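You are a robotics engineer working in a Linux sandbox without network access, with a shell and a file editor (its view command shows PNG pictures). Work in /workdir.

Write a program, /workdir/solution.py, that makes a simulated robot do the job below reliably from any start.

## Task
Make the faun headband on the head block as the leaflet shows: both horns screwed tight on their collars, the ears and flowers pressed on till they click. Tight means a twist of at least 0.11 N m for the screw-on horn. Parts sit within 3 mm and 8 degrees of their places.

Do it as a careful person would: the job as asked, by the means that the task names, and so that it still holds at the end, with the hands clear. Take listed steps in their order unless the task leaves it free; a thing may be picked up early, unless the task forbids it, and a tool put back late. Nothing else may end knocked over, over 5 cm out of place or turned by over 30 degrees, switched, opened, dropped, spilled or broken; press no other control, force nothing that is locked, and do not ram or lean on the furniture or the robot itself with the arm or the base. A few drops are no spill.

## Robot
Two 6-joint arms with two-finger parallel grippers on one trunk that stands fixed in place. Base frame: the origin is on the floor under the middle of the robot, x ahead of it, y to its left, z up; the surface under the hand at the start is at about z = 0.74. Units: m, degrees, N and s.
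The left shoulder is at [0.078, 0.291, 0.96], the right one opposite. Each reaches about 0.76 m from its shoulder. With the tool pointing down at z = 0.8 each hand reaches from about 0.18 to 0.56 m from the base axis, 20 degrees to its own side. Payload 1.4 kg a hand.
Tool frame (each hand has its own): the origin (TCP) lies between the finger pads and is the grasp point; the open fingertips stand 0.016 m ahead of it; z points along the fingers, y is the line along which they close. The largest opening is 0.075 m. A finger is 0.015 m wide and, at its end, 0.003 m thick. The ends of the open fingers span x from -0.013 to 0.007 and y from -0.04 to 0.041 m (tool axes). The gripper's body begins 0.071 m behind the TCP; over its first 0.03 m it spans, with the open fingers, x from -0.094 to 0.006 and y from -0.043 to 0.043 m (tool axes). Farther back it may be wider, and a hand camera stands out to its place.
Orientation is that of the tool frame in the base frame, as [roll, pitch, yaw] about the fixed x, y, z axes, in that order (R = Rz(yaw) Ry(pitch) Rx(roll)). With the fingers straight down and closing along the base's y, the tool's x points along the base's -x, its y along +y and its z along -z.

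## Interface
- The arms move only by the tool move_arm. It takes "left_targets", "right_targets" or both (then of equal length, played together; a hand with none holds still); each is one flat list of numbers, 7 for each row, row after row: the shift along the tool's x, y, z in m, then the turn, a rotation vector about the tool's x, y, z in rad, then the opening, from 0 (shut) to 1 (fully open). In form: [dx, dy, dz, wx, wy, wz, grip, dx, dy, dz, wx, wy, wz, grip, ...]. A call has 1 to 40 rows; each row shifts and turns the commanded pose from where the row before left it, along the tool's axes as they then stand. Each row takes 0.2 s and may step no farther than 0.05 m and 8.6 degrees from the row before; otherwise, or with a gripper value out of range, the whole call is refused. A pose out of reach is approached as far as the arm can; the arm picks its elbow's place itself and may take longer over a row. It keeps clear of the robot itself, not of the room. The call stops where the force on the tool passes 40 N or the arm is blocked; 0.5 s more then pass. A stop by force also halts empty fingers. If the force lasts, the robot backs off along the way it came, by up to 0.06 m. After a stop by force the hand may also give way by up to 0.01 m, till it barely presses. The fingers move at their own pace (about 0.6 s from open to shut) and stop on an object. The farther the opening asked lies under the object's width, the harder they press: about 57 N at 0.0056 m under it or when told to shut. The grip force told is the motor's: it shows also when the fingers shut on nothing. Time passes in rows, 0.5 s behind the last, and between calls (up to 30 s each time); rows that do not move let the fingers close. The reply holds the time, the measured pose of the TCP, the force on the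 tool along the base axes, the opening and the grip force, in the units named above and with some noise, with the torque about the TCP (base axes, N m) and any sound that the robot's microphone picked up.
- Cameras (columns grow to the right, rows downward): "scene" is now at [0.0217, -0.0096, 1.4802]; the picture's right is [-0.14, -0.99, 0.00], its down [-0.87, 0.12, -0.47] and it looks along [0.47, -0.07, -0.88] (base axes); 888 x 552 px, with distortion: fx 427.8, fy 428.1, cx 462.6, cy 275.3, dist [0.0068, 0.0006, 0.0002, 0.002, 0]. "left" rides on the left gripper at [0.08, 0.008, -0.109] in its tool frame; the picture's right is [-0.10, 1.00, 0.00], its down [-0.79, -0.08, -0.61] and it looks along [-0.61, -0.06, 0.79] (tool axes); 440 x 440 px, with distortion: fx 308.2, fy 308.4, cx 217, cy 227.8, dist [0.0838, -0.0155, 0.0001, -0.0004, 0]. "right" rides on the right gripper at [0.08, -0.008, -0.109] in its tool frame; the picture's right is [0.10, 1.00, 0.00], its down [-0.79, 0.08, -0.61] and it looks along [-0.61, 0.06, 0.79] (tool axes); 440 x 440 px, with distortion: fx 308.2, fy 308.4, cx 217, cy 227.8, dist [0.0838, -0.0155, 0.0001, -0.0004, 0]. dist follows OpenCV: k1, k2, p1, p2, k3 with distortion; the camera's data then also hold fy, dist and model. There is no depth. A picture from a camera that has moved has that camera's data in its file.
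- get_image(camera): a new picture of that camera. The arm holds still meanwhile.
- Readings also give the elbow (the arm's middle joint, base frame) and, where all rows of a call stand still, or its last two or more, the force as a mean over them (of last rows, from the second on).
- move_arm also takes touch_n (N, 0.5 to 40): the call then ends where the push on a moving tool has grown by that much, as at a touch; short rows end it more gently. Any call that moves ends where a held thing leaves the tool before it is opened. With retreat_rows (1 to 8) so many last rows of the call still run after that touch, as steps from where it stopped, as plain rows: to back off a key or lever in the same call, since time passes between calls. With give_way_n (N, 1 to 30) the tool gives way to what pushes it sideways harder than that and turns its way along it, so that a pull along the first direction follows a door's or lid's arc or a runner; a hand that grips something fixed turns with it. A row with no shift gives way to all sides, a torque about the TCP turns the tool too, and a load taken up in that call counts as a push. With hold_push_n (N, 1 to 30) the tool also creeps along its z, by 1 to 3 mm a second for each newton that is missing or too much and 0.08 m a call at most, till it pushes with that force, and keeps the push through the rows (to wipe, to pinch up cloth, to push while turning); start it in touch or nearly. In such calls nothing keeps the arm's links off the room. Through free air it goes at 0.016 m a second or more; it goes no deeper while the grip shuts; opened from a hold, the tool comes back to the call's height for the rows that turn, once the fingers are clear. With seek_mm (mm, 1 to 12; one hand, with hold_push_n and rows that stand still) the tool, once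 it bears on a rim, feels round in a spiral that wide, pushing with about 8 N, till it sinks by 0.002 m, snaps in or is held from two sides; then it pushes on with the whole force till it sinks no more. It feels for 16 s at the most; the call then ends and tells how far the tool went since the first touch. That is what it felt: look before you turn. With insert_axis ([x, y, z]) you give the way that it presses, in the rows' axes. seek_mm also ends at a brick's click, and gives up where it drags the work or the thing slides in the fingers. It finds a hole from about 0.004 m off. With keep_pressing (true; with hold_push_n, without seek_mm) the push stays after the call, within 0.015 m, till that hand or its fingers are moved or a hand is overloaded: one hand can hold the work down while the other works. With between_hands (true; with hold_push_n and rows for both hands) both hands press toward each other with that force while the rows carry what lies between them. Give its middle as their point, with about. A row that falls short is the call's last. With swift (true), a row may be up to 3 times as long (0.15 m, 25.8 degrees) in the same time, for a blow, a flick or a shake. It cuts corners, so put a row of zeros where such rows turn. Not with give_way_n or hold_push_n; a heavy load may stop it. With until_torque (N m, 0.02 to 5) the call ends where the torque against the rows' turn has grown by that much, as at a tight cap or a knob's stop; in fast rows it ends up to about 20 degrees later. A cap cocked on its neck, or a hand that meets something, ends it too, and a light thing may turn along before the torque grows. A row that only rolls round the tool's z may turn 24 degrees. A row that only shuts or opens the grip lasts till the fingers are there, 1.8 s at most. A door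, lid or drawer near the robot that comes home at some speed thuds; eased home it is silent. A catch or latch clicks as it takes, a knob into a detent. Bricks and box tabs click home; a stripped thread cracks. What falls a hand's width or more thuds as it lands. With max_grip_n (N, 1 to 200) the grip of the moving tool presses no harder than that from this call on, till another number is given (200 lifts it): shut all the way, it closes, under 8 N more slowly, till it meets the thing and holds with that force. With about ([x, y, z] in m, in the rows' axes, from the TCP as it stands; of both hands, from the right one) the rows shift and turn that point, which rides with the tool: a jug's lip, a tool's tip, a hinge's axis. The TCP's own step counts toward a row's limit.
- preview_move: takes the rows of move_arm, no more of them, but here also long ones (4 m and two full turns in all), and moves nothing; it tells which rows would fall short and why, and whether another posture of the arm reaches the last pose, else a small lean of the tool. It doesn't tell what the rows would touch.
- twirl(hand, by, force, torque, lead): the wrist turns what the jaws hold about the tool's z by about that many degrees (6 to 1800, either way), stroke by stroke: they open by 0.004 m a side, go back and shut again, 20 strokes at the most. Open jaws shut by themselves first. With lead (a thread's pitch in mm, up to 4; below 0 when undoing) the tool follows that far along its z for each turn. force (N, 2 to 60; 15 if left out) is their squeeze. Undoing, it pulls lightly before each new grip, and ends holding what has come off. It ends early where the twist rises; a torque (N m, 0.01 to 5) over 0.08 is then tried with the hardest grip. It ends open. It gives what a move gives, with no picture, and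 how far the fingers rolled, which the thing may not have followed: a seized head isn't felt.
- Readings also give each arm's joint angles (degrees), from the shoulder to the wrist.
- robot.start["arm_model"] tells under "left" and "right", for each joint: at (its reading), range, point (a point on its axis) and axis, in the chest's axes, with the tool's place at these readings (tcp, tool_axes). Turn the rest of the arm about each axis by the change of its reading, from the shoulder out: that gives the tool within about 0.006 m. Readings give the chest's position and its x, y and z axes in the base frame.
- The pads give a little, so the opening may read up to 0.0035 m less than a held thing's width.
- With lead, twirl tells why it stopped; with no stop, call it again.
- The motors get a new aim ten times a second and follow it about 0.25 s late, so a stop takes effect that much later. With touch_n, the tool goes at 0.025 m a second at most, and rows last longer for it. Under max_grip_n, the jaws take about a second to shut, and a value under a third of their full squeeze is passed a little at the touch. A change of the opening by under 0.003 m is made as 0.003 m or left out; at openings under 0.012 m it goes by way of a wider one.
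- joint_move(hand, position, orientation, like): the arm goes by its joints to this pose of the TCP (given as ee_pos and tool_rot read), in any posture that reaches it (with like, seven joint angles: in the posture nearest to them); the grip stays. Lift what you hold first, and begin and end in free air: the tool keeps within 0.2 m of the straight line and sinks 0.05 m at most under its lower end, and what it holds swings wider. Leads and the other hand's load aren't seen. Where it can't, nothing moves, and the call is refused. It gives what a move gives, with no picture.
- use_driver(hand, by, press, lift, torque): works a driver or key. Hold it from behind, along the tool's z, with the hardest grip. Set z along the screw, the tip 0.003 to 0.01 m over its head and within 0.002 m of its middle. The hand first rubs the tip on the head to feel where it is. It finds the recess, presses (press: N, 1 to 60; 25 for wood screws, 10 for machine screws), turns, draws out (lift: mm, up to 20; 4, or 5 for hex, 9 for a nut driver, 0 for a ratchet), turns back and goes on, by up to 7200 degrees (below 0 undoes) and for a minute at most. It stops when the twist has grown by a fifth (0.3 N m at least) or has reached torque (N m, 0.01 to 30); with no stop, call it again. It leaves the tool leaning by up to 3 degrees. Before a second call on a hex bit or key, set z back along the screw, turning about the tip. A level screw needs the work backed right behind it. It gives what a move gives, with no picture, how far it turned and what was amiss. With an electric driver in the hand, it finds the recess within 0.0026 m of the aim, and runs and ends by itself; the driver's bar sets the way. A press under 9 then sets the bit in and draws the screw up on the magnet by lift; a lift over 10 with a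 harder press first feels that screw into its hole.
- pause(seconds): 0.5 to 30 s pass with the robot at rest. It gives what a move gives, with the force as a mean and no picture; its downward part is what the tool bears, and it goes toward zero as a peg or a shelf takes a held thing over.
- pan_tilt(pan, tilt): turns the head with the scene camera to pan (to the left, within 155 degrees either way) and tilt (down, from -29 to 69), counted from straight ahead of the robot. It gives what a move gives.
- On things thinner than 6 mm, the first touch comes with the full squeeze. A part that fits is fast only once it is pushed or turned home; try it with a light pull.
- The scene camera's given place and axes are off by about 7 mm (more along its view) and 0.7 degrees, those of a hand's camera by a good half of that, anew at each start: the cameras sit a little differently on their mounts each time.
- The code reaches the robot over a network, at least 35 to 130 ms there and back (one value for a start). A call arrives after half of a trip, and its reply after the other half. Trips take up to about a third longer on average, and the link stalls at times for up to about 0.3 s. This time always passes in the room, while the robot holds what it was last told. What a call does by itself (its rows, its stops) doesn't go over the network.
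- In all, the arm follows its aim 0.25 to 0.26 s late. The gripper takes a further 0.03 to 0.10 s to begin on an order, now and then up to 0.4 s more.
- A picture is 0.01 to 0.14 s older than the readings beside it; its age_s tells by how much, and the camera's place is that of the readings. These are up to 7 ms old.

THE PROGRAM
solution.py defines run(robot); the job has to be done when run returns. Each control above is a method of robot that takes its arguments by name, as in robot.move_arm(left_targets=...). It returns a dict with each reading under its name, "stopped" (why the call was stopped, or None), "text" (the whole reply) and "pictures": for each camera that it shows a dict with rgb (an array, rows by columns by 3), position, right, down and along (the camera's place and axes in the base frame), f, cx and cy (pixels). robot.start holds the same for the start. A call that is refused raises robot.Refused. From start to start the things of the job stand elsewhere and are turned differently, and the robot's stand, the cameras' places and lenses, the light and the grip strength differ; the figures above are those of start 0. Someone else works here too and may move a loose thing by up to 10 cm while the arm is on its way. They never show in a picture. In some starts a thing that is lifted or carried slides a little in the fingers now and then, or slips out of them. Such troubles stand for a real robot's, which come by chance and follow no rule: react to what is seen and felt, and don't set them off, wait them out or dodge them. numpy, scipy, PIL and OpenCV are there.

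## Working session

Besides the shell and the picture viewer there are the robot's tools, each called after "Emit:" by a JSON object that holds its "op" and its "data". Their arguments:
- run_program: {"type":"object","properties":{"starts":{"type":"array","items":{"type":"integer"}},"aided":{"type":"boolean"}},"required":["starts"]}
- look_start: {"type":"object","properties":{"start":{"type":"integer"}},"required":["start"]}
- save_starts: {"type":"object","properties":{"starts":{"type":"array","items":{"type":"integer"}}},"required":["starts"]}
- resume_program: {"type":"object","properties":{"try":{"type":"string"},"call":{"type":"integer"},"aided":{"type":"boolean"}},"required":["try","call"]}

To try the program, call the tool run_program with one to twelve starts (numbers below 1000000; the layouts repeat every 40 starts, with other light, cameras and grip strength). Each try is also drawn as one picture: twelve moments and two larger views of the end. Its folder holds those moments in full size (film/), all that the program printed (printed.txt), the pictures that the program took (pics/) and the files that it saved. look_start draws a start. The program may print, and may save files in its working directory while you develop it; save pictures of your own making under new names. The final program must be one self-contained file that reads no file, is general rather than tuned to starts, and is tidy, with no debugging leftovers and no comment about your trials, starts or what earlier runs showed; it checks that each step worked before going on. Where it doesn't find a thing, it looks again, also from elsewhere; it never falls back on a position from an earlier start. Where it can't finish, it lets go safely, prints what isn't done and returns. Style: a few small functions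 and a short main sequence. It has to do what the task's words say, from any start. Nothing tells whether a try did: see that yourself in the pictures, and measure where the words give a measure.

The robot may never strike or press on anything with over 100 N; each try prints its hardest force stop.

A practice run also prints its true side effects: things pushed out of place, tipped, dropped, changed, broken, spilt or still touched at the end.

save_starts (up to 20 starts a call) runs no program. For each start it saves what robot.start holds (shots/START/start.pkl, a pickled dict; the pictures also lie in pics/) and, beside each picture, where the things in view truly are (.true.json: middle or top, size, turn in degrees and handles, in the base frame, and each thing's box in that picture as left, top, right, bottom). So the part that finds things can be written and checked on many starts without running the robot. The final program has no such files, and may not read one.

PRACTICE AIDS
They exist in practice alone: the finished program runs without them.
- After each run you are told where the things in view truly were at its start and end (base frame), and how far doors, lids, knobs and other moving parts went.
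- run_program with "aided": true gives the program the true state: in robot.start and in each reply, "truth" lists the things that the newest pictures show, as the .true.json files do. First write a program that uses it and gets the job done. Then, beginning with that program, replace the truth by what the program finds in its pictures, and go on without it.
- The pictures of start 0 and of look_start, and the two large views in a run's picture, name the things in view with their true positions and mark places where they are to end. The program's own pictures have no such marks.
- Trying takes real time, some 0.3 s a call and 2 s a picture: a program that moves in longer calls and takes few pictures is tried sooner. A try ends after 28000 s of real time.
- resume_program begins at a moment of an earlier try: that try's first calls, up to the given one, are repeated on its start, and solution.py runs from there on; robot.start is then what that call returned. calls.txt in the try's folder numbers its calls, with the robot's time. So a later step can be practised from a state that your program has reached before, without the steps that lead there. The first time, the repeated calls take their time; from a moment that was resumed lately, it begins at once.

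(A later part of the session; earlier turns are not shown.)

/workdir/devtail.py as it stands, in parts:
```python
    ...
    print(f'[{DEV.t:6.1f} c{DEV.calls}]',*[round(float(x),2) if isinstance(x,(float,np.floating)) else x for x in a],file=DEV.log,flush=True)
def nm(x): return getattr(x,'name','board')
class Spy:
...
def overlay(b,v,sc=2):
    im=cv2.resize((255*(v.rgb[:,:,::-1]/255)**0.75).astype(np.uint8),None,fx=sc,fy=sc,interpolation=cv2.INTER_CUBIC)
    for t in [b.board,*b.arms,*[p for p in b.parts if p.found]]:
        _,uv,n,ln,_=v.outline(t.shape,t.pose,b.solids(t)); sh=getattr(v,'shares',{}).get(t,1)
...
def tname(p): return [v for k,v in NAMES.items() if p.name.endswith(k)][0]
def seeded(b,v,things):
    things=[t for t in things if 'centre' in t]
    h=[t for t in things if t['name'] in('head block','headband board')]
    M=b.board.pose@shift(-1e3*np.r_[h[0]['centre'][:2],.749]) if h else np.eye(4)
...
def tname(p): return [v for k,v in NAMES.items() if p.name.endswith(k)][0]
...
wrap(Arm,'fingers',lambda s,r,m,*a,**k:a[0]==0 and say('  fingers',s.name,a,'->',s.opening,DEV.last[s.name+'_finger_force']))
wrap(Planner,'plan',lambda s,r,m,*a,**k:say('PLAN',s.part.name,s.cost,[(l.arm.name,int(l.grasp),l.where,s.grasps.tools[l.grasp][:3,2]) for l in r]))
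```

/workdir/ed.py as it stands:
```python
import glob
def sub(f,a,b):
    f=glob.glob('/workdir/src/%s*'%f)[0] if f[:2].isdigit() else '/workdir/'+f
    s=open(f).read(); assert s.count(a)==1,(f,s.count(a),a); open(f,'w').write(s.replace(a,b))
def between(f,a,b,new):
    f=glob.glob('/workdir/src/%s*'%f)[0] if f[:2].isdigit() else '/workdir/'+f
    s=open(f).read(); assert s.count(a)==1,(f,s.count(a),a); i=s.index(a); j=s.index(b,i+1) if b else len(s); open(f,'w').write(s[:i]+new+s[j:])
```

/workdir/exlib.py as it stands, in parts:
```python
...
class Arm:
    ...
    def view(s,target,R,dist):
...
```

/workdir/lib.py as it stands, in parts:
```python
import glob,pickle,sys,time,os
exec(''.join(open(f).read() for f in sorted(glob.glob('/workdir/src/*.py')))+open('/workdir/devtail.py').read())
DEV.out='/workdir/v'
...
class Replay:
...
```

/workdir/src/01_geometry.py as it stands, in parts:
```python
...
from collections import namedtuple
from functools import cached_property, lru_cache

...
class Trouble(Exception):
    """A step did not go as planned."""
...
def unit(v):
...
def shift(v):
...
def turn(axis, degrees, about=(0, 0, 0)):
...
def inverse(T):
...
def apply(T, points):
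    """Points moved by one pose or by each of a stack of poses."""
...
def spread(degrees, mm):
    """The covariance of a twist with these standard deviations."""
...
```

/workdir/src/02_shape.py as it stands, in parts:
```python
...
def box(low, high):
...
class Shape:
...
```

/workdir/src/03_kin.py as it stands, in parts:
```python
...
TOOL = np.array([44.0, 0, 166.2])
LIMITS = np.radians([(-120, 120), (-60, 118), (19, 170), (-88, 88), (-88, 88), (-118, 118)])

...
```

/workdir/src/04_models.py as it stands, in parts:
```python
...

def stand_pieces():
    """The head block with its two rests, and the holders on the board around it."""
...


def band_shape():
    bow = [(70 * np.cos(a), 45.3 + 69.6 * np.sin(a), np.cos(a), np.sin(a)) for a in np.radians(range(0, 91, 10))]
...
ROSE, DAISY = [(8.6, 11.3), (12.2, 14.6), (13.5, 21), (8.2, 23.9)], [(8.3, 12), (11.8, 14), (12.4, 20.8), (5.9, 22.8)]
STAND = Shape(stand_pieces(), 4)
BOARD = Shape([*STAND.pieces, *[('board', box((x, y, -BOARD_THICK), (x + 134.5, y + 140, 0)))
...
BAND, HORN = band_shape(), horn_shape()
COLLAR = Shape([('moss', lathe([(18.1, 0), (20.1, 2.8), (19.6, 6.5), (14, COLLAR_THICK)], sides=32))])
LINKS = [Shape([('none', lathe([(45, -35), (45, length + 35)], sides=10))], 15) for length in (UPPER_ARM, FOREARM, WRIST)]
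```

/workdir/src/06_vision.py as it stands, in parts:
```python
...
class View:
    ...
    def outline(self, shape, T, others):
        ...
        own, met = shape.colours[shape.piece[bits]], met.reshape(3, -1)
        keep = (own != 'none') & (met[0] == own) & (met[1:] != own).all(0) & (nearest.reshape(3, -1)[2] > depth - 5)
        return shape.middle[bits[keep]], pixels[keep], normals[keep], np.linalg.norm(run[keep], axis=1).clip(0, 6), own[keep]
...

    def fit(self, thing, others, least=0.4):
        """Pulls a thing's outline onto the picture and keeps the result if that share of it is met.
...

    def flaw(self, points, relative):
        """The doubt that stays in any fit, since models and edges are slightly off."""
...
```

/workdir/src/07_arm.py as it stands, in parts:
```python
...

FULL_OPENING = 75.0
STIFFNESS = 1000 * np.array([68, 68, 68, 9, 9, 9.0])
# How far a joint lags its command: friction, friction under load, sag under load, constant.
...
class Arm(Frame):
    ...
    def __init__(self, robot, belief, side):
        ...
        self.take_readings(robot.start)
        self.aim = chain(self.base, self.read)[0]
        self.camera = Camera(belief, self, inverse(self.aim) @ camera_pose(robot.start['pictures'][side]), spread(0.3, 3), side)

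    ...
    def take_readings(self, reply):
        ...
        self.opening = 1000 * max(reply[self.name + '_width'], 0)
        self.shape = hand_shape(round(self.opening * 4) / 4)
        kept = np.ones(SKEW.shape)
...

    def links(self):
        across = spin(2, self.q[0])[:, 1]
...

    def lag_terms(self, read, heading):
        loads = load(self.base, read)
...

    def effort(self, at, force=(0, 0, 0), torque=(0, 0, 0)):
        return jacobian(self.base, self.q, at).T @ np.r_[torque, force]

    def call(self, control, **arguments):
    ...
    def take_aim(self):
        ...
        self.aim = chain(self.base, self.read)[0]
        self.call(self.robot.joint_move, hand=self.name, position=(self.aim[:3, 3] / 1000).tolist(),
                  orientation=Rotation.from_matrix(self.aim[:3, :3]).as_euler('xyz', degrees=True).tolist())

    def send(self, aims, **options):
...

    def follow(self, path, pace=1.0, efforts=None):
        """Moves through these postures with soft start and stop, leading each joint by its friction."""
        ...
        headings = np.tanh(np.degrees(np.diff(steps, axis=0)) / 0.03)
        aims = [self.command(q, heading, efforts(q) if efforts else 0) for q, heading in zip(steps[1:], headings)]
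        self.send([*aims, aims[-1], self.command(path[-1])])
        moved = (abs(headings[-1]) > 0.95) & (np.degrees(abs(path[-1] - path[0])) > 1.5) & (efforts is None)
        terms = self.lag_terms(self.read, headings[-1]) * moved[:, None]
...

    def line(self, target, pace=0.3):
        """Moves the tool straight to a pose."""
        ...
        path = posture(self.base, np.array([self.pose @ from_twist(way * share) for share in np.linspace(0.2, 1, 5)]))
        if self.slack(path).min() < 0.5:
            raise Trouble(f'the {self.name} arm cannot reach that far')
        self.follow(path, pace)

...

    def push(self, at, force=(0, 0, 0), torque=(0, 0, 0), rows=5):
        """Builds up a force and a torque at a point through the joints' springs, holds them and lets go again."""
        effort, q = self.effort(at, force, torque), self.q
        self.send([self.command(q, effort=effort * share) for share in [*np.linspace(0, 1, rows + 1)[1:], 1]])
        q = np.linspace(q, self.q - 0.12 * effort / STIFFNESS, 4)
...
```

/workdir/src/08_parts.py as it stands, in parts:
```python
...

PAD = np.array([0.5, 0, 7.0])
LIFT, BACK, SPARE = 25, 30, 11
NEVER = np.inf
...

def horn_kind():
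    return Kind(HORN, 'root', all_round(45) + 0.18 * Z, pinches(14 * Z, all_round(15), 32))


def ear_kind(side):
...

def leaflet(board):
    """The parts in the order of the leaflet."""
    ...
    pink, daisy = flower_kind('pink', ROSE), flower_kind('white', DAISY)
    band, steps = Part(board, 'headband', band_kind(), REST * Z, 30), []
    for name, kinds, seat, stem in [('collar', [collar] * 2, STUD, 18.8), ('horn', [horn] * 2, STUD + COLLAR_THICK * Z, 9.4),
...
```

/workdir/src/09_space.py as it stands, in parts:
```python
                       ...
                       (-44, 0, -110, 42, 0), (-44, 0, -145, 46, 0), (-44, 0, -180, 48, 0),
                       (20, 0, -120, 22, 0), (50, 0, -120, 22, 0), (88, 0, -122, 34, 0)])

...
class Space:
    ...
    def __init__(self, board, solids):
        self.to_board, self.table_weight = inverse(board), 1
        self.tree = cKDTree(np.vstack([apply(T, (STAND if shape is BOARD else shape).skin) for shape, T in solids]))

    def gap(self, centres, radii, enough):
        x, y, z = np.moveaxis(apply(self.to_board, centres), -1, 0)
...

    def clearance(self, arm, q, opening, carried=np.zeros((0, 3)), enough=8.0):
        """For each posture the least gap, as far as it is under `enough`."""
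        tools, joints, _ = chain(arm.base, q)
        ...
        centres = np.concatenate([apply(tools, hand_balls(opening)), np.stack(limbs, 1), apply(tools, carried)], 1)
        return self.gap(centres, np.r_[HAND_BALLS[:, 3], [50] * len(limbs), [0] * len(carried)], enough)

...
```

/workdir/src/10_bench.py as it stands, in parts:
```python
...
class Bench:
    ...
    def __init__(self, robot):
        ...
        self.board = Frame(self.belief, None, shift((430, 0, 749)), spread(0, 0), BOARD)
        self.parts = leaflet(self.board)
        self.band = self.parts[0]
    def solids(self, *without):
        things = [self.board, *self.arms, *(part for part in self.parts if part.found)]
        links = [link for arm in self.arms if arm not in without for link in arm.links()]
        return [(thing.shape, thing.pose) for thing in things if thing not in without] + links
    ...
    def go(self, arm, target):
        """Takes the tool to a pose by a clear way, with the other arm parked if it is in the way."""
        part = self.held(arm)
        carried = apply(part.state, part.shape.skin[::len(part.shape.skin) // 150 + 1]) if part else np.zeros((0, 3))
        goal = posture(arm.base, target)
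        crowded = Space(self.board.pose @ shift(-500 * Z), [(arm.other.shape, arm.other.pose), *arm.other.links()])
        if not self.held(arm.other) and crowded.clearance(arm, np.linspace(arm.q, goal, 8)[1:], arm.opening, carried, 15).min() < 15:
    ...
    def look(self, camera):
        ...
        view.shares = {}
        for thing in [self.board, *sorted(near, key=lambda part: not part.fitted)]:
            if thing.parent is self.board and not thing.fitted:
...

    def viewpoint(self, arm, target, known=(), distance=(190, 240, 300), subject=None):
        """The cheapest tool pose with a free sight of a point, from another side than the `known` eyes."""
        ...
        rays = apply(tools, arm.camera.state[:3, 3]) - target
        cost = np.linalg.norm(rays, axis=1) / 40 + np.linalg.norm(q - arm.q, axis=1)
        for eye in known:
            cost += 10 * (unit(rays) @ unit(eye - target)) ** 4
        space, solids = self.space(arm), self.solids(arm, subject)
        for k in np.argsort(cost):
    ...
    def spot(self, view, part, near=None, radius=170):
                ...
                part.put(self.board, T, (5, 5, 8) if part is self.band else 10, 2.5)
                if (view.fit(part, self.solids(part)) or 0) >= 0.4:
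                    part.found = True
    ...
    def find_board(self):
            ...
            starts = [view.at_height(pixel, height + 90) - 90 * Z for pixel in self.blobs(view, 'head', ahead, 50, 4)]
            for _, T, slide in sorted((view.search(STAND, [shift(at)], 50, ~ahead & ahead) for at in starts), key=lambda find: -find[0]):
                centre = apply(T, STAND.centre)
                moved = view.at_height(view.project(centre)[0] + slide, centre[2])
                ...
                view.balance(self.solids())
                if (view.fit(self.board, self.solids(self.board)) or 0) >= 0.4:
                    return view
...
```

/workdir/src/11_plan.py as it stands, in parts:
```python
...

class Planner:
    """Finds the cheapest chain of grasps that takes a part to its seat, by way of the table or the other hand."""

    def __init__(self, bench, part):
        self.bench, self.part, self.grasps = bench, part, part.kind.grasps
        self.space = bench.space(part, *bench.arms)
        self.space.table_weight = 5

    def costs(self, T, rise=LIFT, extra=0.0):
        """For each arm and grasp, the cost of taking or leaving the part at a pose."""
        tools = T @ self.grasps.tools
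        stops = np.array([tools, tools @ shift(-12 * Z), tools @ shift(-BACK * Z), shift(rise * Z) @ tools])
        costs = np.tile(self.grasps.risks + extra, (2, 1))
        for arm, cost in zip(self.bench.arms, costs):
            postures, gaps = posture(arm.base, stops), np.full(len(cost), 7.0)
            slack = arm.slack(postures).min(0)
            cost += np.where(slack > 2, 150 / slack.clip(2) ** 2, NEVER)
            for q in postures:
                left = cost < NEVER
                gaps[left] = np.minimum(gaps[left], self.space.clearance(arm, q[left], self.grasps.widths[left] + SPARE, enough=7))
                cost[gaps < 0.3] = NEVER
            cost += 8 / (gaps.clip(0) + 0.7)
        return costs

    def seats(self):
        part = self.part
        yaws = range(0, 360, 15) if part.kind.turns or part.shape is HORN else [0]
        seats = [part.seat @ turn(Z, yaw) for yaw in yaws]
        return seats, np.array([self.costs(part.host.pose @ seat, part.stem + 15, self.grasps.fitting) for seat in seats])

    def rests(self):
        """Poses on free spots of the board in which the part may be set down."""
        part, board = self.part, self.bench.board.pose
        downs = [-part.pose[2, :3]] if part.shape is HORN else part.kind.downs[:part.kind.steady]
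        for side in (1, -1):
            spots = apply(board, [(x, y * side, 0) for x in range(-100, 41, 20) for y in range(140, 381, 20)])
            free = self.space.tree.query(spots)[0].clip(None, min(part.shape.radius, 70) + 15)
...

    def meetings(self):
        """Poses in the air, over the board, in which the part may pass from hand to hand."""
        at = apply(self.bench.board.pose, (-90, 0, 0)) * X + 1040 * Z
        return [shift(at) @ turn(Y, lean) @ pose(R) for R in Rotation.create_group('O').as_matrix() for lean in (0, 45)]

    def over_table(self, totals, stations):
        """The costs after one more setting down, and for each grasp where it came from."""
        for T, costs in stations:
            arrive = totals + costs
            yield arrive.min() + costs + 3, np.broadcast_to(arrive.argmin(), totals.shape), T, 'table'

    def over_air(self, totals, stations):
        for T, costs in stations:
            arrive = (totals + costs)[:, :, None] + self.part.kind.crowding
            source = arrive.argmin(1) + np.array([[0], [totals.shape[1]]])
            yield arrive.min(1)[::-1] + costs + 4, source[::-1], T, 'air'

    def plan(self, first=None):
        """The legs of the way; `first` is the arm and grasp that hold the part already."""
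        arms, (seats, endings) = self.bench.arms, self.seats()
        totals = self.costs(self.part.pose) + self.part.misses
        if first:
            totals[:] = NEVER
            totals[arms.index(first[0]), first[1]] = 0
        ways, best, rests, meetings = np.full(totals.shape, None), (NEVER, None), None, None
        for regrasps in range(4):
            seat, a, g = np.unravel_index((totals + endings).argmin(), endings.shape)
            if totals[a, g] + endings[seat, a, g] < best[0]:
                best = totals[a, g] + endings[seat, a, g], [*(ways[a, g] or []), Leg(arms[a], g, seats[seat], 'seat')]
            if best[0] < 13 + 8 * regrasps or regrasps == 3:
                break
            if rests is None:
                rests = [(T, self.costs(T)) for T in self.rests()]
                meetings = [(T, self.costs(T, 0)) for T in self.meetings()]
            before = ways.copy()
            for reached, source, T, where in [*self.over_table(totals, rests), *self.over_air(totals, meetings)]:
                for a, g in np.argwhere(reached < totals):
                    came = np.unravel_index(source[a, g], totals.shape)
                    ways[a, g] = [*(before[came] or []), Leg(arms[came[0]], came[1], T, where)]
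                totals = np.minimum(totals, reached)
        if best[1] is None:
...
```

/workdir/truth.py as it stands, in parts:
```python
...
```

```bash
cd /workdir && cut -c1-170 runs/016_start0/log.txt | grep -vE " pic|CHECKP|settle|next" | tr -s ' '
```

```text
[ 779.4 c395] fingers right (0, 6) -> 32.2 6.1
[ 782.1 c397] TURN [ -1.4 1.3 117.7 -0.8 -2. 1.6] [ 0.3 1.9 -0.3 -0.7 0.9 0.6] [-2.3 -0.5 -0.9] [-0.1 -0.04 0. ]
[ 785.7 c399] TURN [-0.4 0.9 88.3 -1.7 -1.6 1.4] [ 0.9 1.6 -0.5 -0.6 0.9 1. ] [-0.6 -1.3 -0.3] [-0.14 0.14 0.05]
[ 789.1 c401] TURN [ 0.2 0.3 58.7 -2. -0.3 1.4] [ 1.5 1. -0.5 -0.6 0.7 1.2] [0.3 0.7 0.7] [-0.13 0.06 0.12]
[ 792.6 c404] FREE [-0.2 -1.7 58.8 -1.3 1.5 1.6] [ 1.4 1. -0.5 -0.6 0.6 1. ]
[ 805.5 c408] fingers right (0, 6) -> 32.3 7.0
[ 808.3 c410] TURN [ 0.9 0.3 29.9 -1. -1.6 1.8] [ 0.3 0.3 -0.3 -0.6 0.5 0.4] [-1.9 -1.3 -0.9] [-0.04 0.03 0. ]
[ 812.0 c412] TURN [ 1.1 0.6 0. -1.4 -0.9 1.7] [ 0.1 0.4 -0.5 -0.2 -0.1 0.2] [-1.7 -0.3 -1.1] [-0.09 0.06 0.06]
[ 815.5 c414] TURN [ 1. 0.8 -29.6 -1.7 -0.1 1.7] [ 0. -0.1 -0.6 0. -0.2 0.1] [-0.2 0.8 0.1] [-0.11 0.11 0.05]
[ 819.1 c417] FREE [ 1.8 1.2 -29. -1.1 0.2 1.9] [-0. -0.1 -0.6 -0. -0.2 0.1]
[ 832.0 c421] fingers right (0, 6) -> 32.2 9.3
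[ 834.8 c423] TURN [ -0.3 -2.1 -59.3 -0.2 -2.8 4.7] [ 0.1 -0.8 -0.3 -0.1 -0.2 0.1] [-0.2 0.4 -0.3] [-0.08 0.05 -0.04]
[ 838.2 c425] TURN [ -1.5 -2.4 -90.3 -2. -2.5 4.9] [-0.2 -0.5 -0.6 -0.3 -0.2 0.1] [-2.4 -1.6 -0.3] [0.01 0.14 0.08]
[ 841.7 c427] TURN [ -2.5 -2.6 -122.1 -3.5 -0.9 4.8] [-0. 0.1 -0.5 -0.3 -0.2 0.2] [-0.1 -1.1 -0.6] [-0.03 0.02 -0.03]
[ 845.1 c430] FREE [ 0.8 -3.1 -121.9 -0.6 0.3 3.9] [-0.1 0.1 -0.5 -0.4 -0.2 0.2]
[ 858.9 c434] fingers right (0, 6) -> 32.3 7.0
[ 861.6 c436] TURN [ -0.6 -0.2 -149.4 -0.4 -0.6 1.1] [-0.1 -0.3 -0.2 -0.5 0.2 0.2] [-2.2 -1.4 -1.7] [-0.04 0.04 0.05]
[ 865.2 c438] TURN [ -0.9 -0.9 -179.9 -0.6 -0.3 1. ] [-0.1 -0. -0.4 -0.2 0.2 0. ] [-1. -0.3 0.9] [-0.01 0.13 0.04]
[ 868.7 c440] TURN [ -1.3 -1.6 149.2 -1. 0.1 1.2] [-0.1 0.6 -0.3 0. 0.2 0.1] [2.8 2.8 1.9] [-0.08 0.13 0.01]
[ 872.2 c443] FREE [ -1.3 -1.5 150.3 -1.2 0.2 1.2] [-0.1 0.3 -0.3 0. 0.3 0. ]
[ 886.9 c448] fingers right (0, 6) -> 32.2 9.9
[ 889.7 c450] TURN [ -1. -0.9 120.5 0.1 -1. 0.5] [ 0.1 0.6 -0.3 -0.4 0.6 -0. ] [-2. -0.5 -0.4] [-0.13 0.04 -0.02]
[ 893.2 c452] TURN [-0.3 -1.4 90.3 -0.3 -1. 0.5] [-0.1 0.6 -0.5 -0.2 0.4 -0. ] [-3.7 -1.3 -1.3] [-0.11 0.07 0.04]
[ 896.7 c454] TURN [ 0.5 -2.2 60.3 -0.4 -0.5 0.5] [ 0.2 1.3 -0.4 -0.2 0.3 0.1] [-2.4 -2.9 -1.4] [-0.15 0. 0.01]
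[ 900.2 c457] FREE [ 1.2 -2.1 60.4 -0.6 -0.1 1. ] [ 0.1 1.1 -0.3 -0.3 0.1 -0.2]
[ 912.0 c460] fingers right (0, 6) -> 32.2 6.7
[ 914.9 c462] TURN [ 1.9 0.7 31.5 0.2 0.4 0.7] [ 0.1 0.7 -0.3 -0.5 0.2 -0.2] [-0.4 -0.9 -1. ] [-0.05 0.01 0.01]
[ 918.4 c464] TURN [ 2.1 1.1 2.2 0.2 -0.2 0.8] [ 0. 0.6 -0.7 -0.2 -0.3 -0. ] [ 0.7 0.2 -0.7] [-0.2 0.09 0.03]
[ 921.8 c466] TURN [ 1.7 0.9 -27.1 0. -0.2 0.6] [-0.1 0.2 -0.8 -0.2 -0.4 -0. ] [-1.9 -1.4 -0.3] [-0.03 0.02 0.11]
[ 925.5 c469] FREE [ 1.9 1.4 -26.8 0.1 0.1 0.7] [-0.1 0.1 -0.9 -0.1 -0.4 -0.1]
[ 941.7 c475] fingers right (0, 6) -> 32.2 6.3
[ 944.5 c477] TURN [ -3.5 -4.2 -53.5 0.1 1. 4.6] [-0.1 -2.2 -0.4 -0.4 -0.5 0.2] [ 1.4 -0.1 -0.3] [-0.04 0.08 0.1 ]
[ 947.9 c479] TURN [ -2.5 -6.1 -83.4 4.8 3.5 4.2] [-0.1 -3.9 -0.5 -0.4 -0.6 0.6] [ 0.1 0.4 -0.7] [-0.04 0.03 0.12]
[ 951.4 c481] TURN [ -0.3 -6.6 -114.2 10. 0.5 3.3] [-0.2 -4.6 -0.5 -0.5 -0.3 0.9] [ 2.3 1.9 -1.5] [-0.15 0.07 0.03]
[ 954.9 c484] FREE [ 5.2 -7.1 -113.5 10.9 -0.5 1.2] [-0.2 -4.6 -0.5 -0.5 -0.4 0.7]
[ 973.4 c490] fingers right (0, 6) -> 0.0 43.6
[ 976.4 c492] TURN [ 3.3 1.2 -143.2 -3.5 2.9 -7.3] [-0.2 -4.6 -0.5 -0.5 -0.4 0.7] [ 1.9 0.1 -0.7] [-0.05 0.03 0.01]
[ 980.2 c494] TURN [ 0.8 4. -174.6 -10.9 8.5 -7.5] [-0.5 -0.7 0.6 0.3 -0.7 1.3] [ 1.5 0.6 -1.5] [-0.02 0.08 -0.01]
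[ 983.9 c496] TURN [ -2. -2.9 128. -0.9 0.7 1.3] [ 0. 1.2 -0.1 0.4 -0.6 0.7] [-3.2 -1.6 -2.5] [ 0.02 -0.01 -0.02]
[ 987.7 c499] FREE [ -0.9 -1.8 128.5 -2.5 0.4 -0.5] [-0. 1.2 -0.1 0.4 -0.7 0.5]
[ 998.4 c502] fingers right (0, 6) -> 32.2 6.9
[1000.5 c504] TURN [ 3. 4.8 111.6 -1. 1.9 0.1] [ 0.3 -1.3 -0.4 -0.1 -0.6 0.2] [-1.1 0. -0.2] [-0.05 0.01 0.14]
[1003.5 c506] TURN [ 3.8 7.3 96.8 -0.1 4.3 0.6] [ 0.1 -3.2 -0. -0.2 -0.5 0.3] [-5. -0.4 -0.8] [-0.06 0.15 0.09]
[1007.3 c509] FREE [ 3.8 7.3 96.8 -0.1 4.3 0.6] [ 0.1 -3.2 -0.1 -0.2 -0.5 0.3]
[1017.3 c513] fingers right (0, 10) -> 37.4 7.7
[1019.5 c515] TURN [-1.7 11.4 63.1 -3.7 -1.2 1.5] [-0.4 -5.4 0.1 0.1 0.1 0.9] [-4.4 -2.3 -2.2] [0. 0.41 0. ]
[1022.7 c517] TURN [-4.7 10.6 41.6 -4.5 -1.2 2. ] [-0.5 -5.5 0.2 0.3 0.5 1.2] [ 1.9 -1.5 2.2] [0.02 0.54 0.07]
[1026.9 c520] FREE [-4.8 12. 36.6 -3.4 0.9 0.7] [-0.3 -5.4 0. 0.6 0.5 1.4]
[1039.3 c526] fingers right (0, 15) -> 32.3 11.2
[1041.5 c528] TURN [ 0.1 -0.1 24.6 0.1 -0.3 0.1] [ 0. -5.2 -0.2 0.6 0.9 1.3] [-0.1 -1.2 -0.7] [0.06 0.21 0.05]
[1044.6 c530] TURN [-0.4 -0.5 11.1 -0.4 -1.1 0.3] [-0.2 -4.8 0.1 0.6 1.3 1.2] [-2.7 -3.7 -0.3] [0.14 0.28 0.05]
[1048.3 c533] FREE [-0.4 -0.5 11.1 -0.4 -1.1 0.3] [-0.2 -4.8 0.1 0.6 1.3 1.2]
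[1058.0 c537] fingers right (0, 22) -> 32.2 21.2
[1060.2 c539] TURN [ 0.4 0.4 -2.6 -0.4 1.3 0.2] [ 0.1 -4.7 0.2 0.4 1.5 1. ] [ 0.1 -1.4 -0.8] [0.21 0.18 0.05]
[1063.1 c541] TURN [ 0.4 -0.2 -18.2 -0.3 0.8 0. ] [-0.2 -4.6 0.2 0.2 1.5 0.9] [ 0.5 -3. 1.2] [0.16 0.25 0.06]
[1066.8 c544] FREE [ -0.5 -0.7 -19.3 2.5 0. -0.8] [-0.1 -4.5 0.1 0.2 1.4 0.8]
[1076.4 c548] fingers right (0, 30) -> 31.8 28.3
[1078.6 c550] TURN [ -3.8 -4.1 -36.1 -0.4 -1.4 3.7] [-0.2 -4.5 0.1 0.2 1.4 1.1] [ 2. -1.1 -0.3] [0.11 0.06 0.12]
[1081.4 c552] TURN [ -3.6 -4.5 -51. -0.9 -0.8 3.9] [-0.4 -4.2 0.1 0.4 1.5 1.3] [-0.1 -2.5 0.4] [0.05 0.18 0.18]
[1084.8 c555] FREE [ -3.6 -4.5 -51. -0.9 -0.8 3.9] [-0.4 -4.1 0.1 0.4 1.5 1.3]
[1098.4 c559] fingers right (0, 45) -> 32.0 43.7
[1100.6 c561] TURN [ -1.6 -0.8 -57.1 -0.4 0.1 0. ] [ 0. -5.4 -0. 0.2 1. 1.2] [-0.4 -1.2 0.3] [-0.11 0.33 0.51]
[1103.7 c563] TURN [ -1.5 -2.5 -64.7 -0.8 -2.1 1.5] [ 0.1 -7.7 -0.9 -0.2 1.1 1.1] [-0.5 -2.7 1.7] [-0.23 0.75 0.65]
[1107.6 c566] FREE [ -1.7 -4.1 -63.2 3. -4.4 1.5] [ 0.1 -7.7 -0.9 -0.2 1.1 1.1]
```

```bash
cd /workdir && python om.py v 2 500 17 7 && cp v/m.png v/m1.png && python om.py 016 2 500 9 25 && python -c "
import cv2,numpy as np
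cv2.imwrite('v/m.png',np.vstack([cv2.imread('v/m1.png'),cv2.imread('v/m.png')]))"
```

```text
(no output)
```

View /workdir/v/m.png

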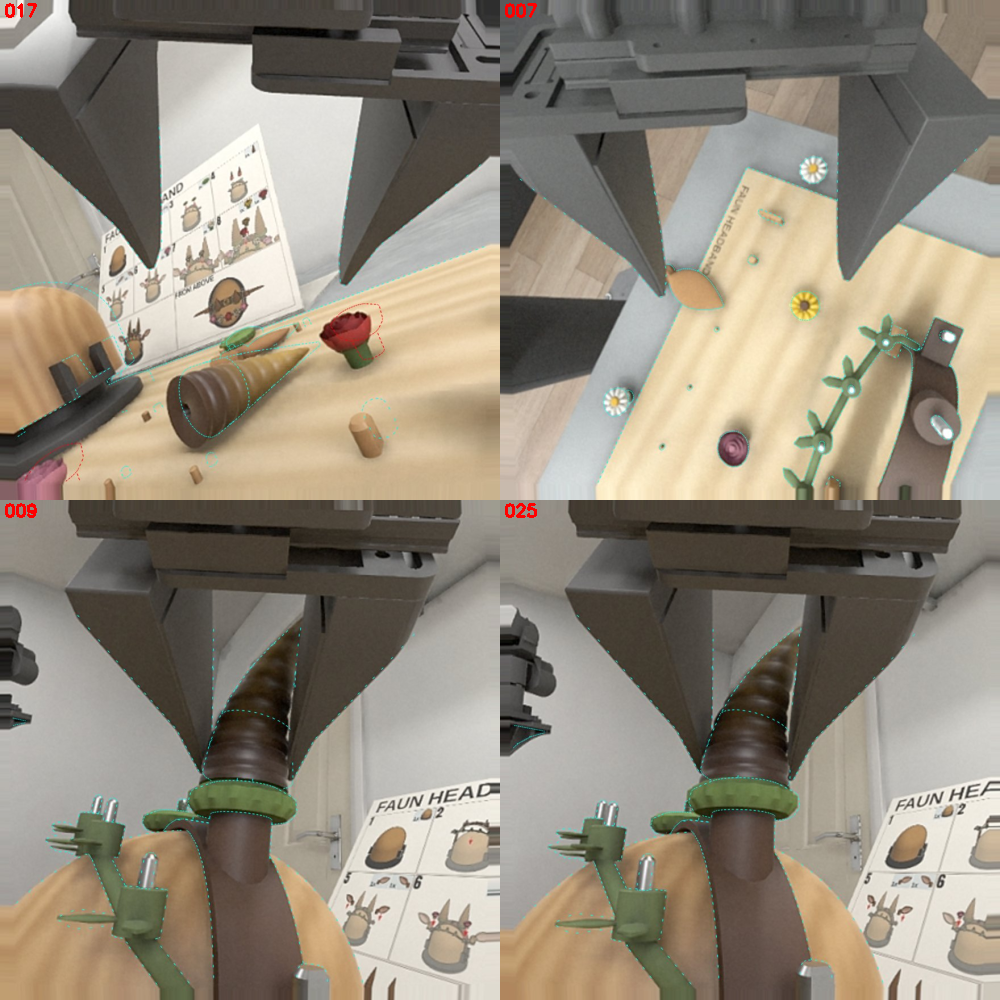

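```bash
cd /workdir && cp -r src src_v1 && python - <<'E'
from ed import *
# models: head and board apart
between('04','def stand_pieces():','def band_shape','''def head_shape():
    dome = [(np.cos(a), 85.3 + 65.2 * np.sin(a) ** 1.04) for a in np.radians(np.linspace(0, 87, 12))]
    cheek = np.array([(x, y, z) for x, z in ((12, 38.4), (21.5, 38.4), (17.7, 65), (22, 65)) for y in (60, 78)])
    rest = [('dark', cheek), ('dark', cheek * (-1, 1, 1)), ('dark', box((-21.5, 62, 32), (21.5, 78.7, 38.4)))]
    return Shape([('head', lathe([(1, 30.5), *dome], sides=40) * (76, 66, 1)), ('dark', lathe([(40, 12), (40, 31)])),
                  ('dark', lathe([(81.7, 0), (81.7, 11), (78.5, 12.7)], sides=48)), *both_sides(rest)], 4)


def pegs_shape():
    side = [post((-85.4, 335, 0), 4.3, 9), box((-97, 377.5, 0), (-74, 381.7, 17.5)),
            *[post((-90, y, 0), 2, 4) for y in (140, 200, 260)]]
    pegs = [*side, *[points * MIRROR for points in side],
            *[box((x - 4.3, y - 11.5, 0), (x + 4.3, y + 11.5, 18.5)) for x in (57, 93) for y in (187.3, 323.3)],
            *[post((75, y, 0), 2.7, 7) for y in (-160, -245)], *[post((-20, y, 0), 3, 5) for y in (-150, -220)]]
    return Shape([('peg', points) for points in pegs], 3)


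''')
between('04','STAND = Shape','COLLAR = ','''HEAD, PEGS, BAND, HORN = head_shape(), pegs_shape(), band_shape(), horn_shape()
BOARD = Shape([*PEGS.pieces, *[('board', box((x, y, -BOARD_THICK), (x + 134.5, y + 140, 0)))
                               for x in (-134.5, 0) for y in range(-420, 420, 140)]], 5)
''')
sub('09','(STAND if','(PEGS if')
sub('09','(20, 0, -120, 22, 0), (50, 0, -120, 22, 0), (88, 0, -122, 34, 0)','(15, 0, -120, 20, 0), (48, 0, -120, 20, 0), (86, 0, -120, 30, 0)')
sub('03','(19, 170)','(27, 170)')
# vision
sub('06',"        keep = (own != 'none') & (met[0] == own) & (met[1:] != own).all(0) & (nearest.reshape(3, -1)[2] > depth - 5)",
"""        alike = (met == own) | (np.isin(met, HORN.colours) & (shape is HORN))
        keep = (own != 'none') & alike[0] & ~alike[1:].any(0) & (nearest.reshape(3, -1)[2] > depth - 5)""")
between('06','    def fit(self, thing','    def flaw','''    def pull(self, thing, others, start, sigmas):
        """Pulls a thing's outline onto the picture, looking for it within so many standard deviations."""
        belief, reach = thing.belief, None
        step = np.zeros(len(belief.cov))
        while reach is None or reach > 1.5:
            points, pixels, normals, lengths, colours = self.outline(thing.shape, thing.pose, others)
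            if lengths.sum() < 25:
                return None
            relative, slope = inverse(self.camera.pose) @ thing.pose, thing.slope_from(self.camera)
            seen, doubt = apply(relative, points), slope @ belief.cov @ slope.T
            pull = np.c_[normals * self.f, -(normals * self.f * seen[:, :2]).sum(1) / seen[:, 2]] / seen[:, 2:] @ relative[:3, :3]
            rows = np.c_[np.cross(points, pull), pull]
            if reach is None:
                reach = min(sigmas * (1 + np.sqrt(((rows @ doubt) * rows).sum(1).mean())), 16 if sigmas < 4 else 90)
            if reach > 16:
                offsets = normals @ self.search(thing.shape, [thing.pose], reach, self.covered(others, thing))[2]
                trust, reach = lengths / lengths.sum(), 12
            else:
                offsets, good = self.edges(pixels, normals, colours, max(reach, 2.5))
                trust = good * lengths / (1 + (4 * offsets / max(reach, 2.5)) ** 2) / max(reach, 2.5)
                share = lengths @ ((good > 0.1) & (abs(offsets) < 1.2)) / lengths.sum()
                reach *= 0.75
            weight, drive, flaw = rows.T @ (rows * trust[:, None]), rows.T @ (trust * offsets), self.flaw(points, relative)
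            damping = np.linalg.inv(np.eye(6) + weight @ flaw)
            weight = damping @ weight
            step = belief.gain(slope, weight) @ (damping @ drive + weight @ slope @ step)
            belief.correct(start, step)
        surprise = (slope @ step) @ np.linalg.solve(doubt + flaw, slope @ step)
        return share - 0.04 * max(np.sqrt(surprise) - 3, 0), step, slope, weight

    def fit(self, thing, others, least=0.5):
        """Keeps the best fit if that share of the outline is met. Returns the share, or None if the thing is out of sight."""
        belief, start, best = thing.belief, thing.belief.states(), None
        for sigmas in (3, 7, 1.6):
            result = self.pull(thing, others, start, sigmas)
            belief.correct(start, np.zeros(len(belief.cov)))
            if result and (not best or result[0] > best[0] + 0.04):
                best = result
            if not best or best[0] > 0.75:
                break
        if best and best[0] >= least:
            belief.correct(start, best[1])
            belief.narrow(*best[2:])
        return best and best[0]

''')
# arm
sub('07','''        self.call(self.robot.joint_move, hand=self.name, position=(self.aim[:3, 3] / 1000).tolist(),
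                  orientation=Rotation.from_matrix(self.aim[:3, :3]).as_euler('xyz', degrees=True).tolist())
''','''        self.aim_known = False
        with suppress(self.robot.Refused):
            self.call(self.robot.joint_move, hand=self.name, position=(self.aim[:3, 3] / 1000).tolist(),
                      orientation=Rotation.from_matrix(self.aim[:3, :3]).as_euler('xyz', degrees=True).tolist())
            self.aim_known = True
''')
sub('01','from functools','from contextlib import suppress\nfrom functools')
sub('07',"        self.aim = chain(self.base, self.read)[0]\n        self.camera","        self.aim, self.aim_known = chain(self.base, self.read)[0], False\n        self.camera")
sub('07',"        self.shape = hand_shape(","        self.twist = reply[self.name + '_wrist_torque'][2]\n        self.shape = hand_shape(")
sub('07','''    def effort(self, at, force=(0, 0, 0), torque=(0, 0, 0)):
        return jacobian(self.base, self.q, at).T @ np.r_[torque, force]
''','''    def effort(self, q, point, force):
        """The joint torques for a force at a point of the tool."""
        return jacobian(self.base, q, apply(chain(self.base, q)[0], point))[3:].T @ force
''')
sub('07','def follow(self, path, pace=1.0, efforts=None):','def follow(self, path, pace=1.0, force=np.zeros(3), **options):')
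sub('07','efforts(q) if efforts else 0','self.effort(q, PAD, force)')
sub('07','self.send([*aims, aims[-1], self.command(path[-1])])','self.send([*aims, aims[-1], self.command(path[-1])], **options)')
sub('07','(efforts is None)','(not force.any())')
sub('07','def line(self, target, pace=0.3):','def line(self, target, pace=0.3, **options):')
sub('07','''        if self.slack(path).min() < 0.5:
            raise Trouble(f'the {self.name} arm cannot reach that far')
        self.follow(path, pace)''','''        if self.slack(path).min() < -8:
            raise Trouble(f'the {self.name} arm cannot reach that far')
        self.follow(path, pace, **options)''')
between('07','    def push(self','        self.send([self.command(q, effort=effort * share)','''    def push(self, point, force, rows=6):
        """Builds up a force at a point of the tool through the joints' springs, holds it and lets go again."""
        effort, q = self.effort(self.q, point, force), self.q
''')
sub('08','PAD = np.array([0.5, 0, 7.0])\n','')
sub('07','FULL_OPENING = 75.0\n','FULL_OPENING, PAD = 75.0, np.array([0.5, 0, 7.0])\n')
sub('08','def leaflet(board):','def leaflet(head):')
sub('08','Part(board,','Part(head,')
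# bench
sub('10','        self.parts = leaflet(self.board)','        self.head = Frame(self.belief, self.board, np.eye(4), spread((0.05, 0.05, 0.3), (0.3, 0.3, 0.1)), HEAD)\n        self.parts = leaflet(self.head)')
sub('10','things = [self.board, *self.arms,','things = [self.board, self.head, *self.arms,')
between('10','        for thing in [self.board, *sorted(near','    def bed','''        for thing in [self.head, self.board, *sorted(near, key=lambda part: part.parent is self.board)]:
            if thing.parent is self.board and thing is not self.head:
                thing.loosen(1, 0.3)
                self.bed(thing)
            view.shares[thing] = view.fit(thing, self.solids(thing))
        return view

    def jostle(self):
        """Allows for the head block and the band having given way to a touch."""
        self.head.loosen((0.03, 0.03, 0.4), (0.3, 0.3, 0.02), np.zeros(3))
        if self.band.fitted:
            self.band.loosen((0.4, 1.5, 0.5), (0.4, 0.4, 0.3), np.zeros(3))

''')
sub('10','        part = self.held(arm)\n','        if not arm.aim_known:\n            arm.take_aim()\n        part = self.held(arm)\n')
sub('10','subject=None):','subject=None, avoid=()):')
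sub('10',"cost = np.linalg.norm(rays, axis=1) / 40 + np.linalg.norm(q - arm.q, axis=1)","cost = np.linalg.norm(rays, axis=1) / 40 + np.linalg.norm(q - arm.q, axis=1)\n        cost += (self.board.pose[2, 3] + 130 - target[2] - rays[:, 2]).clip(0) / 10")
sub('10',"space, solids = self.space(arm), self.solids(arm, subject)","space, solids = Space(self.board.pose, [*self.solids(arm), *avoid]), self.solids(arm, subject)")
s=open('src/10_bench.py').read().replace('view.search(STAND','view.search(HEAD').replace('STAND.centre','HEAD.centre')
s=s.replace("if (view.fit(self.board, self.solids(self.board)) or 0) >= 0.4:","if all((view.fit(thing, self.solids(thing)) or 0) >= 0.5 for thing in (self.head, self.board)):").replace("(view.fit(part, self.solids(part)) or 0) >= 0.4","(view.fit(part, self.solids(part), 0.4) or 0) >= 0.4")
open('src/10_bench.py','w').write(s)
between('07','    def links(self):','    def lag_terms','''    def links(self, q):
        across, joints = spin(2, q[0])[:, 1], chain(self.base, q)[1]
        return [(shape, pose(np.c_[np.cross(across, unit(b - a)), across, unit(b - a)], a))
                for shape, a, b in zip(LINKS, joints[1:], joints[2:])]

    def solids(self, postures):
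        return [solid for q in postures for solid in [(self.shape, chain(self.base, q)[0]), *self.links(q)]]

''')
sub('10','for link in arm.links()]','for link in arm.links(arm.q)]')
sub('10','[(arm.other.shape, arm.other.pose), *arm.other.links()])','arm.other.solids([arm.other.q]))')
# planner
between('11','class Planner:','    def rests','''class Planner:
    """Finds the cheapest chain of grasps that takes a part to its seat, by way of the table or the other hand."""

    def __init__(self, bench, part):
        self.bench, self.part, self.grasps = bench, part, part.kind.grasps
        self.space = bench.space(part, *bench.arms)

    def costs(self, T, rise=LIFT, extra=0.0, space=None):
        """For each arm and grasp, the cost of taking or leaving the part at a pose."""
        tools = T @ self.grasps.tools
        costs = np.zeros((2, 1)) + self.grasps.risks + extra
        for arm, cost in zip(self.bench.arms, costs):
            slack, gaps = np.full(len(cost), 90.0), np.full(len(cost), 7.0)
            stops = [(np.eye(4), shift(-back * Z)) for back in (0, 12, BACK)] + [(shift(rise * Z), np.eye(4))]
            for up, back in stops:
                left = np.flatnonzero(cost < NEVER)
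                q = posture(arm.base, up @ tools[left] @ back)
                slack[left] = np.minimum(slack[left], arm.slack(q))
                q, left = q[slack[left] > 2], left[slack[left] > 2]
                clear = (space or self.space).clearance(arm, q, self.grasps.widths[left] + SPARE, enough=7, skim=5)
                gaps[left] = np.minimum(gaps[left], clear)
                cost[(gaps < 0.3) | (slack <= 2)] = NEVER
            cost += 8 / (gaps.clip(0) + 0.7) + 150 / slack.clip(2) ** 2
        return costs

    def seats(self):
        """The poses in which the part may be set on, and their costs. A horn needs room for its first turn."""
        part = self.part
        seats = [part.seat @ turn(Z, yaw) for yaw in (range(0, 360, 15) if part.kind.turns or part.shape is HORN else [0])]
        costs = np.array([self.costs(part.host.pose @ seat, part.stem + 15, self.grasps.fitting) for seat in seats])
        if part.shape is HORN:
            costs = np.maximum.reduce([np.roll(costs, k, 0) for k in range(3)])
            costs[1:] += 60
        return seats, costs

''')
between('11','    def meetings(self):',None,'''    def meetings(self):
        """Poses in the air, over the board, in which the part may pass from hand to hand."""
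        x, y, z = self.bench.board.pose[:3, 3]
        at = np.clip(x, 370, 440), y - np.copysign(130, y), z + 230
        return [pose(R, at - R @ self.part.shape.centre) for R in Rotation.random(250, random_state=0).as_matrix()]

    def regrasps(self, totals, stations):
        """For each station the costs after passing it, and for each grasp the one before."""
        for T, costs, where in stations:
            arrive = totals + costs
            if where == 'table':
                yield arrive.min() + costs + 3, np.broadcast_to(arrive.argmin(), totals.shape), T, where
            for giver, cost in enumerate(arrive if where == 'air' else []):
                held = np.flatnonzero(cost < NEVER)
                if len(held):
                    passed = cost[held, None] + self.part.kind.crowding[held]
                    reached = passed.min(0) + costs + 3
                    reached[giver] = NEVER
                    yield reached, np.tile(held[passed.argmin(0)] + giver * len(cost), (2, 1)), T, where

    def beginnings(self, grasp):
        """The costs of the first grasps: the given one if the part is to stay in its hand, else any new one."""
        part, holds = self.part, np.array([self.part.parent is arm for arm in self.bench.arms])
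        if grasp is not None:
            self.grasps = self.grasps._replace(tools=self.grasps.tools.copy())
            self.grasps.tools[grasp] = inverse(part.state)
            return np.where(np.outer(holds, np.arange(len(self.grasps.tools)) == grasp), 0, NEVER)
        if holds.any():
            return self.costs(part.pose, 0, np.where(holds, NEVER, 0)[:, None], self.bench.space(part, part.parent.other))
        return self.costs(part.pose, extra=part.misses)

    def plan(self, grasp=None):
        """The cost and the legs of the best way."""
        arms, totals, (seats, endings) = self.bench.arms, self.beginnings(grasp), self.seats()
        ways, best, stations = np.full(totals.shape, None), (NEVER, []), None
        for count in range(4):
            seat, a, g = np.unravel_index((totals + endings).argmin(), endings.shape)
            if totals[a, g] + endings[seat, a, g] < best[0]:
                best = totals[a, g] + endings[seat, a, g], [*(ways[a, g] or []), Leg(arms[a], g, seats[seat], 'seat')]
            if best[0] < endings.min() + 10 + 8 * count or count == 3:
                return best
            stations = stations or [*[(T, self.costs(T), 'table') for T in self.rests()],
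                                    *[(T, self.costs(T, 0), 'air') for T in self.meetings() if self.part.shape is not COLLAR]]
            before = ways.copy()
            for reached, source, T, where in list(self.regrasps(totals, stations)):
                for a, g in np.argwhere(reached < totals):
                    came = np.unravel_index(source[a, g], totals.shape)
                    ways[a, g] = [*(before[came] or []), Leg(arms[came[0]], came[1], T, where)]
                totals = np.minimum(totals, reached)
''')
sub('09','self.to_board, self.table_weight = inverse(board), 1','self.to_board = inverse(board)')
sub('09','def gap(self, centres, radii, enough):','def gap(self, centres, radii, enough, skim):')
sub('09','self.table_weight','skim')
sub('09','''enough=8.0):
        """For each posture the least gap, as far as it is under `enough`."""''','''enough=8.0, skim=1):
        """For each posture the least gap, up to `enough`. The fingertips' gap to the table counts `skim` times."""''')
sub('09','[0] * len(carried)], enough)','[0] * len(carried)], enough, skim)')
sub('08',"pinches(14 * Z, all_round(15), 32))","grasps)")
sub('08',"def horn_kind():\n","def horn_kind():\n    waist = all_round(30) @ spin(1, np.radians(22)).T\n    grasps = pinches(14 * Z, all_round(15), 32) + pinches((6.5, 0, 40), waist, 23, 3, NEVER)\n")
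sub('devtail.py',"s.cost,[(l.arm.name,int(l.grasp),l.where,s.grasps.tools[l.grasp][:3,2]) for l in r]","r[0],' | '.join(f'{l.arm.name} w{s.grasps.widths[l.grasp]} {s.grasps.tools[l.grasp][:3,2]} {l.where}' for l in r[1])")
sub('devtail.py',"[b.board,*b.arms,","[b.board,b.head,*b.arms,")
sub('devtail.py',"def nm(x): return getattr(x,'name','board')","def nm(x): return getattr(x,'name','board' if x.shape is BOARD else 'head')")
E
cat > syn.py <<'E'
# planning on made-up layouts: true places, random turns
from lib import *
from truth import truth
R=Replay('008'); rng=np.random.default_rng(int(sys.argv[1])); only=sys.argv[4:] 
b=Maker(R)
for a in b.arms: a.read=np.radians([55*a.sign,0,90,75,0,0]); a.correct(a.state,np.zeros(42))
for s in range(int(sys.argv[2]),int(sys.argv[3])):
    T=[t for t in truth(s) if 'centre' in t]; h=[t for t in T if t['name'] in('head block','headband board')]
    if not h: continue
    b.board.state=shift((*1e3*np.array(h[0]['centre'][:2]),749)); T.sort(key=lambda t:-t['centre'][1])
    for p in b.parts:
        c=[t for t in T if t['name']==tname(p)]; p.found=bool(c)
        if c:
            T.remove(c[0]); down=unit((0,rng.choice([-1,1]),0.2)) if p.shape is HORN else p.kind.downs[0]
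            L=p.kind.lying(down,b.ground(1e3*np.array(c[0]['centre']))); p.put(b.board,L[rng.integers(len(L))],0,0)
            pts=apply(p.state,p.shape.skin); p.state=shift(-Z*(pts[:,2]+9*(abs(pts[:,:2])>BOARD_HALF).any(1)).min())@p.state
    out=[]
    for p in b.parts:
        if p.found and (not only or any(o in p.name for o in only)):
            t0=time.time(); c,legs=Planner(b,p).plan()
            out.append(f"{p.name.replace('left ','L').replace('right ','R')[:5]}:{c:.0f}"+''.join(l.arm.name[0].upper()+l.where[0] for l in legs)+(f'({time.time()-t0:.0f}s)' if time.time()-t0>8 else ''))
        p.put(p.host,p.host.pose@p.seat,0,0); p.found=True
    print(s,b.board.pose[:2,3],*out,flush=True)
E
python syn.py 0 0 20 horn ear band > v/s1 & python syn.py 0 20 40 horn ear band > v/s2; wait; cat v/s1 v/s2
```

```text
0 [480. -25.] headb:2Ls Lhorn:24LaRaLs(10s) Rhorn:23RaLaRs(12s) Lear:17RaLs(8s) Rear:19RaLaRs(9s)
1 [380. -25.] headb:2Ls Lhorn:10LtLs Rhorn:3Rs Lear:19LtRaLs(8s) Rear:19RaLaRs(8s)
2 [480.  75.] headb:2Ls Lhorn:17RaLs Rhorn:3Rs Lear:19LaRaLs(8s) Rear:14LaRs(9s)
3 [480. 125.] headb:2Ls Lhorn:23RaLaRs Rhorn:24RaLaRs(17s) Lear:22LtRaLs(9s) Rear:22RaLaRs
4 [480.  75.] headb:3Ls Lhorn:22RtRaLs Rhorn:22LtLaRs(20s) Lear:inf(12s) Rear:19RaLaRs
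6 [380. -25.] headb:3Ls Lhorn:8LtLs Rhorn:24RtLaRs(13s) Lear:19LtRaLs Rear:19RtLaRs(8s)
7 [480. 125.] headb:2Ls Lhorn:22RaLs Rhorn:3Rs Lear:21LtRaLs(9s) Rear:14LaRs(9s)
8 [330. -75.] headb:4Ls Lhorn:22RtRaLs Rhorn:27RtLaRs(12s) Lear:17RaLs(8s) Rear:18RtLaRs(9s)
9 [430. 125.] headb:2Ls Lhorn:23RaLaRs Rhorn:4Rs Lear:20LtRaLs(9s) Rear:19RaLaRs
10 [430. -25.] headb:2Ls Lhorn:22RtRaLs Rhorn:8RtRs(18s) Lear:20LtRaLs Rear:20RaLtLs(8s)
11 [430. -25.] headb:2Ls Lhorn:15RtLs Rhorn:22LaRs(12s) Lear:20LtRaLs Rear:19RaLaRs
12 [430.  25.] headb:2Ls Lhorn:40LaRaLs Rhorn:4Rs Lear:19LtRaLs(9s) Rear:19RaLaRs(10s)
13 [480.  25.] headb:6Ls Lhorn:22RtRaLs Rhorn:21RaLs(12s) Lear:17RaLs Rear:19RaLaRs
14 [380. -25.] headb:2Ls Lhorn:9LtLs Rhorn:8RtRs(13s) Lear:20LtRaLs(8s) Rear:19RtLaRs
15 [380. -75.] headb:2Ls Lhorn:22RtRaLs Rhorn:8Rs Lear:18RaLs(9s) Rear:19RaLaRs(9s)
17 [380.  75.] headb:2Ls Lhorn:22RtLaRs Rhorn:8RtRs(14s) Lear:21LtRaLs Rear:14LaRs
19 [480.  25.] headb:2Ls Lhorn:29RtRaLaRs Rhorn:8RtRs(12s) Rear:19RaLaRs
20 [480.  75.] headb:2Ls Lhorn:20RaLs(9s) Rhorn:23RaLaRs(11s) Lear:18LaRaLs Rear:19RaLaRs(9s)
21 [480.  25.] headb:2Ls Lhorn:24RaLaRs Rhorn:4Rs Lear:19LaRaLs Rear:19RaLaRs
22 [530. -25.] headb:2Ls Lhorn:25RtRaLs Rhorn:9RtRs(13s) Lear:19LtRaLs(8s) Rear:15RaLs
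23 [380.  75.] headb:2Ls Lhorn:21RaLs Rhorn:22LtLaRs(14s) Lear:19LtRaLs Rear:20RaLaRs
24 [480. -25.] headb:2Ls Lhorn:19RaLs Rhorn:22RtLaRs(13s) Lear:19LaRtRs Rear:19RaLaRs(9s)
25 [380.  25.] headb:2Ls Lhorn:18RtLs Rhorn:22LtLaRs(15s) Lear:13RaLs(8s) Rear:19RaLaRs
26 [430.  75.] headb:2Ls Lhorn:22LtLaRs Rhorn:2Rs Lear:21LaRtRs(8s) Rear:17RaLs(9s)
28 [480. -25.] headb:7LtLs Lhorn:31LaRaLs Rhorn:25RaLaRs(12s) Lear:19LaRaLs Rear:19RaLaRs(9s)
29 [430.  75.] headb:2Ls Lhorn:22RtRaLs Rhorn:3Rs Lear:19LtRaLs(8s) Rear:23RtLaRs(9s)
30 [380.  75.] headb:2Ls Lhorn:23RaLaRs Rhorn:3Rs Lear:19LtRaLs(9s) Rear:20RtLaRs(9s)
32 [430. -75.] headb:2Ls Lhorn:9RtLs Rhorn:23RtLaRs(12s) Lear:16RaLs Rear:18LaRs
33 [480. -25.] headb:2Ls Lhorn:22RtRaLs Rhorn:4Rs Lear:inf Rear:13LaRs
34 [480. 125.] headb:2Ls Lhorn:22RtRaLs Rhorn:22LtLaRs(14s) Lear:19LaRaLs Rear:19RtLaRs(8s)
35 [480.  25.] headb:2Ls Lhorn:21RtLaRs Rhorn:3Rs Lear:18LaRaLs Rear:22RaLtLs
37 [380.  25.] headb:2Ls Lhorn:23RaLaRs Rhorn:8RtRs(15s) Lear:21LaRaLs Rear:23RaLaRs(8s)
38 [430.  25.] headb:2Ls Lhorn:24RtLaRs Rhorn:8RtRs(14s) Lear:20LaRtRs(8s) Rear:19RaLaRs(8s)
39 [430. 125.] headb:2Ls Lhorn:22RtLaRs Rhorn:2Rs Lear:21LaRaLs Rear:19RaLaRs
```

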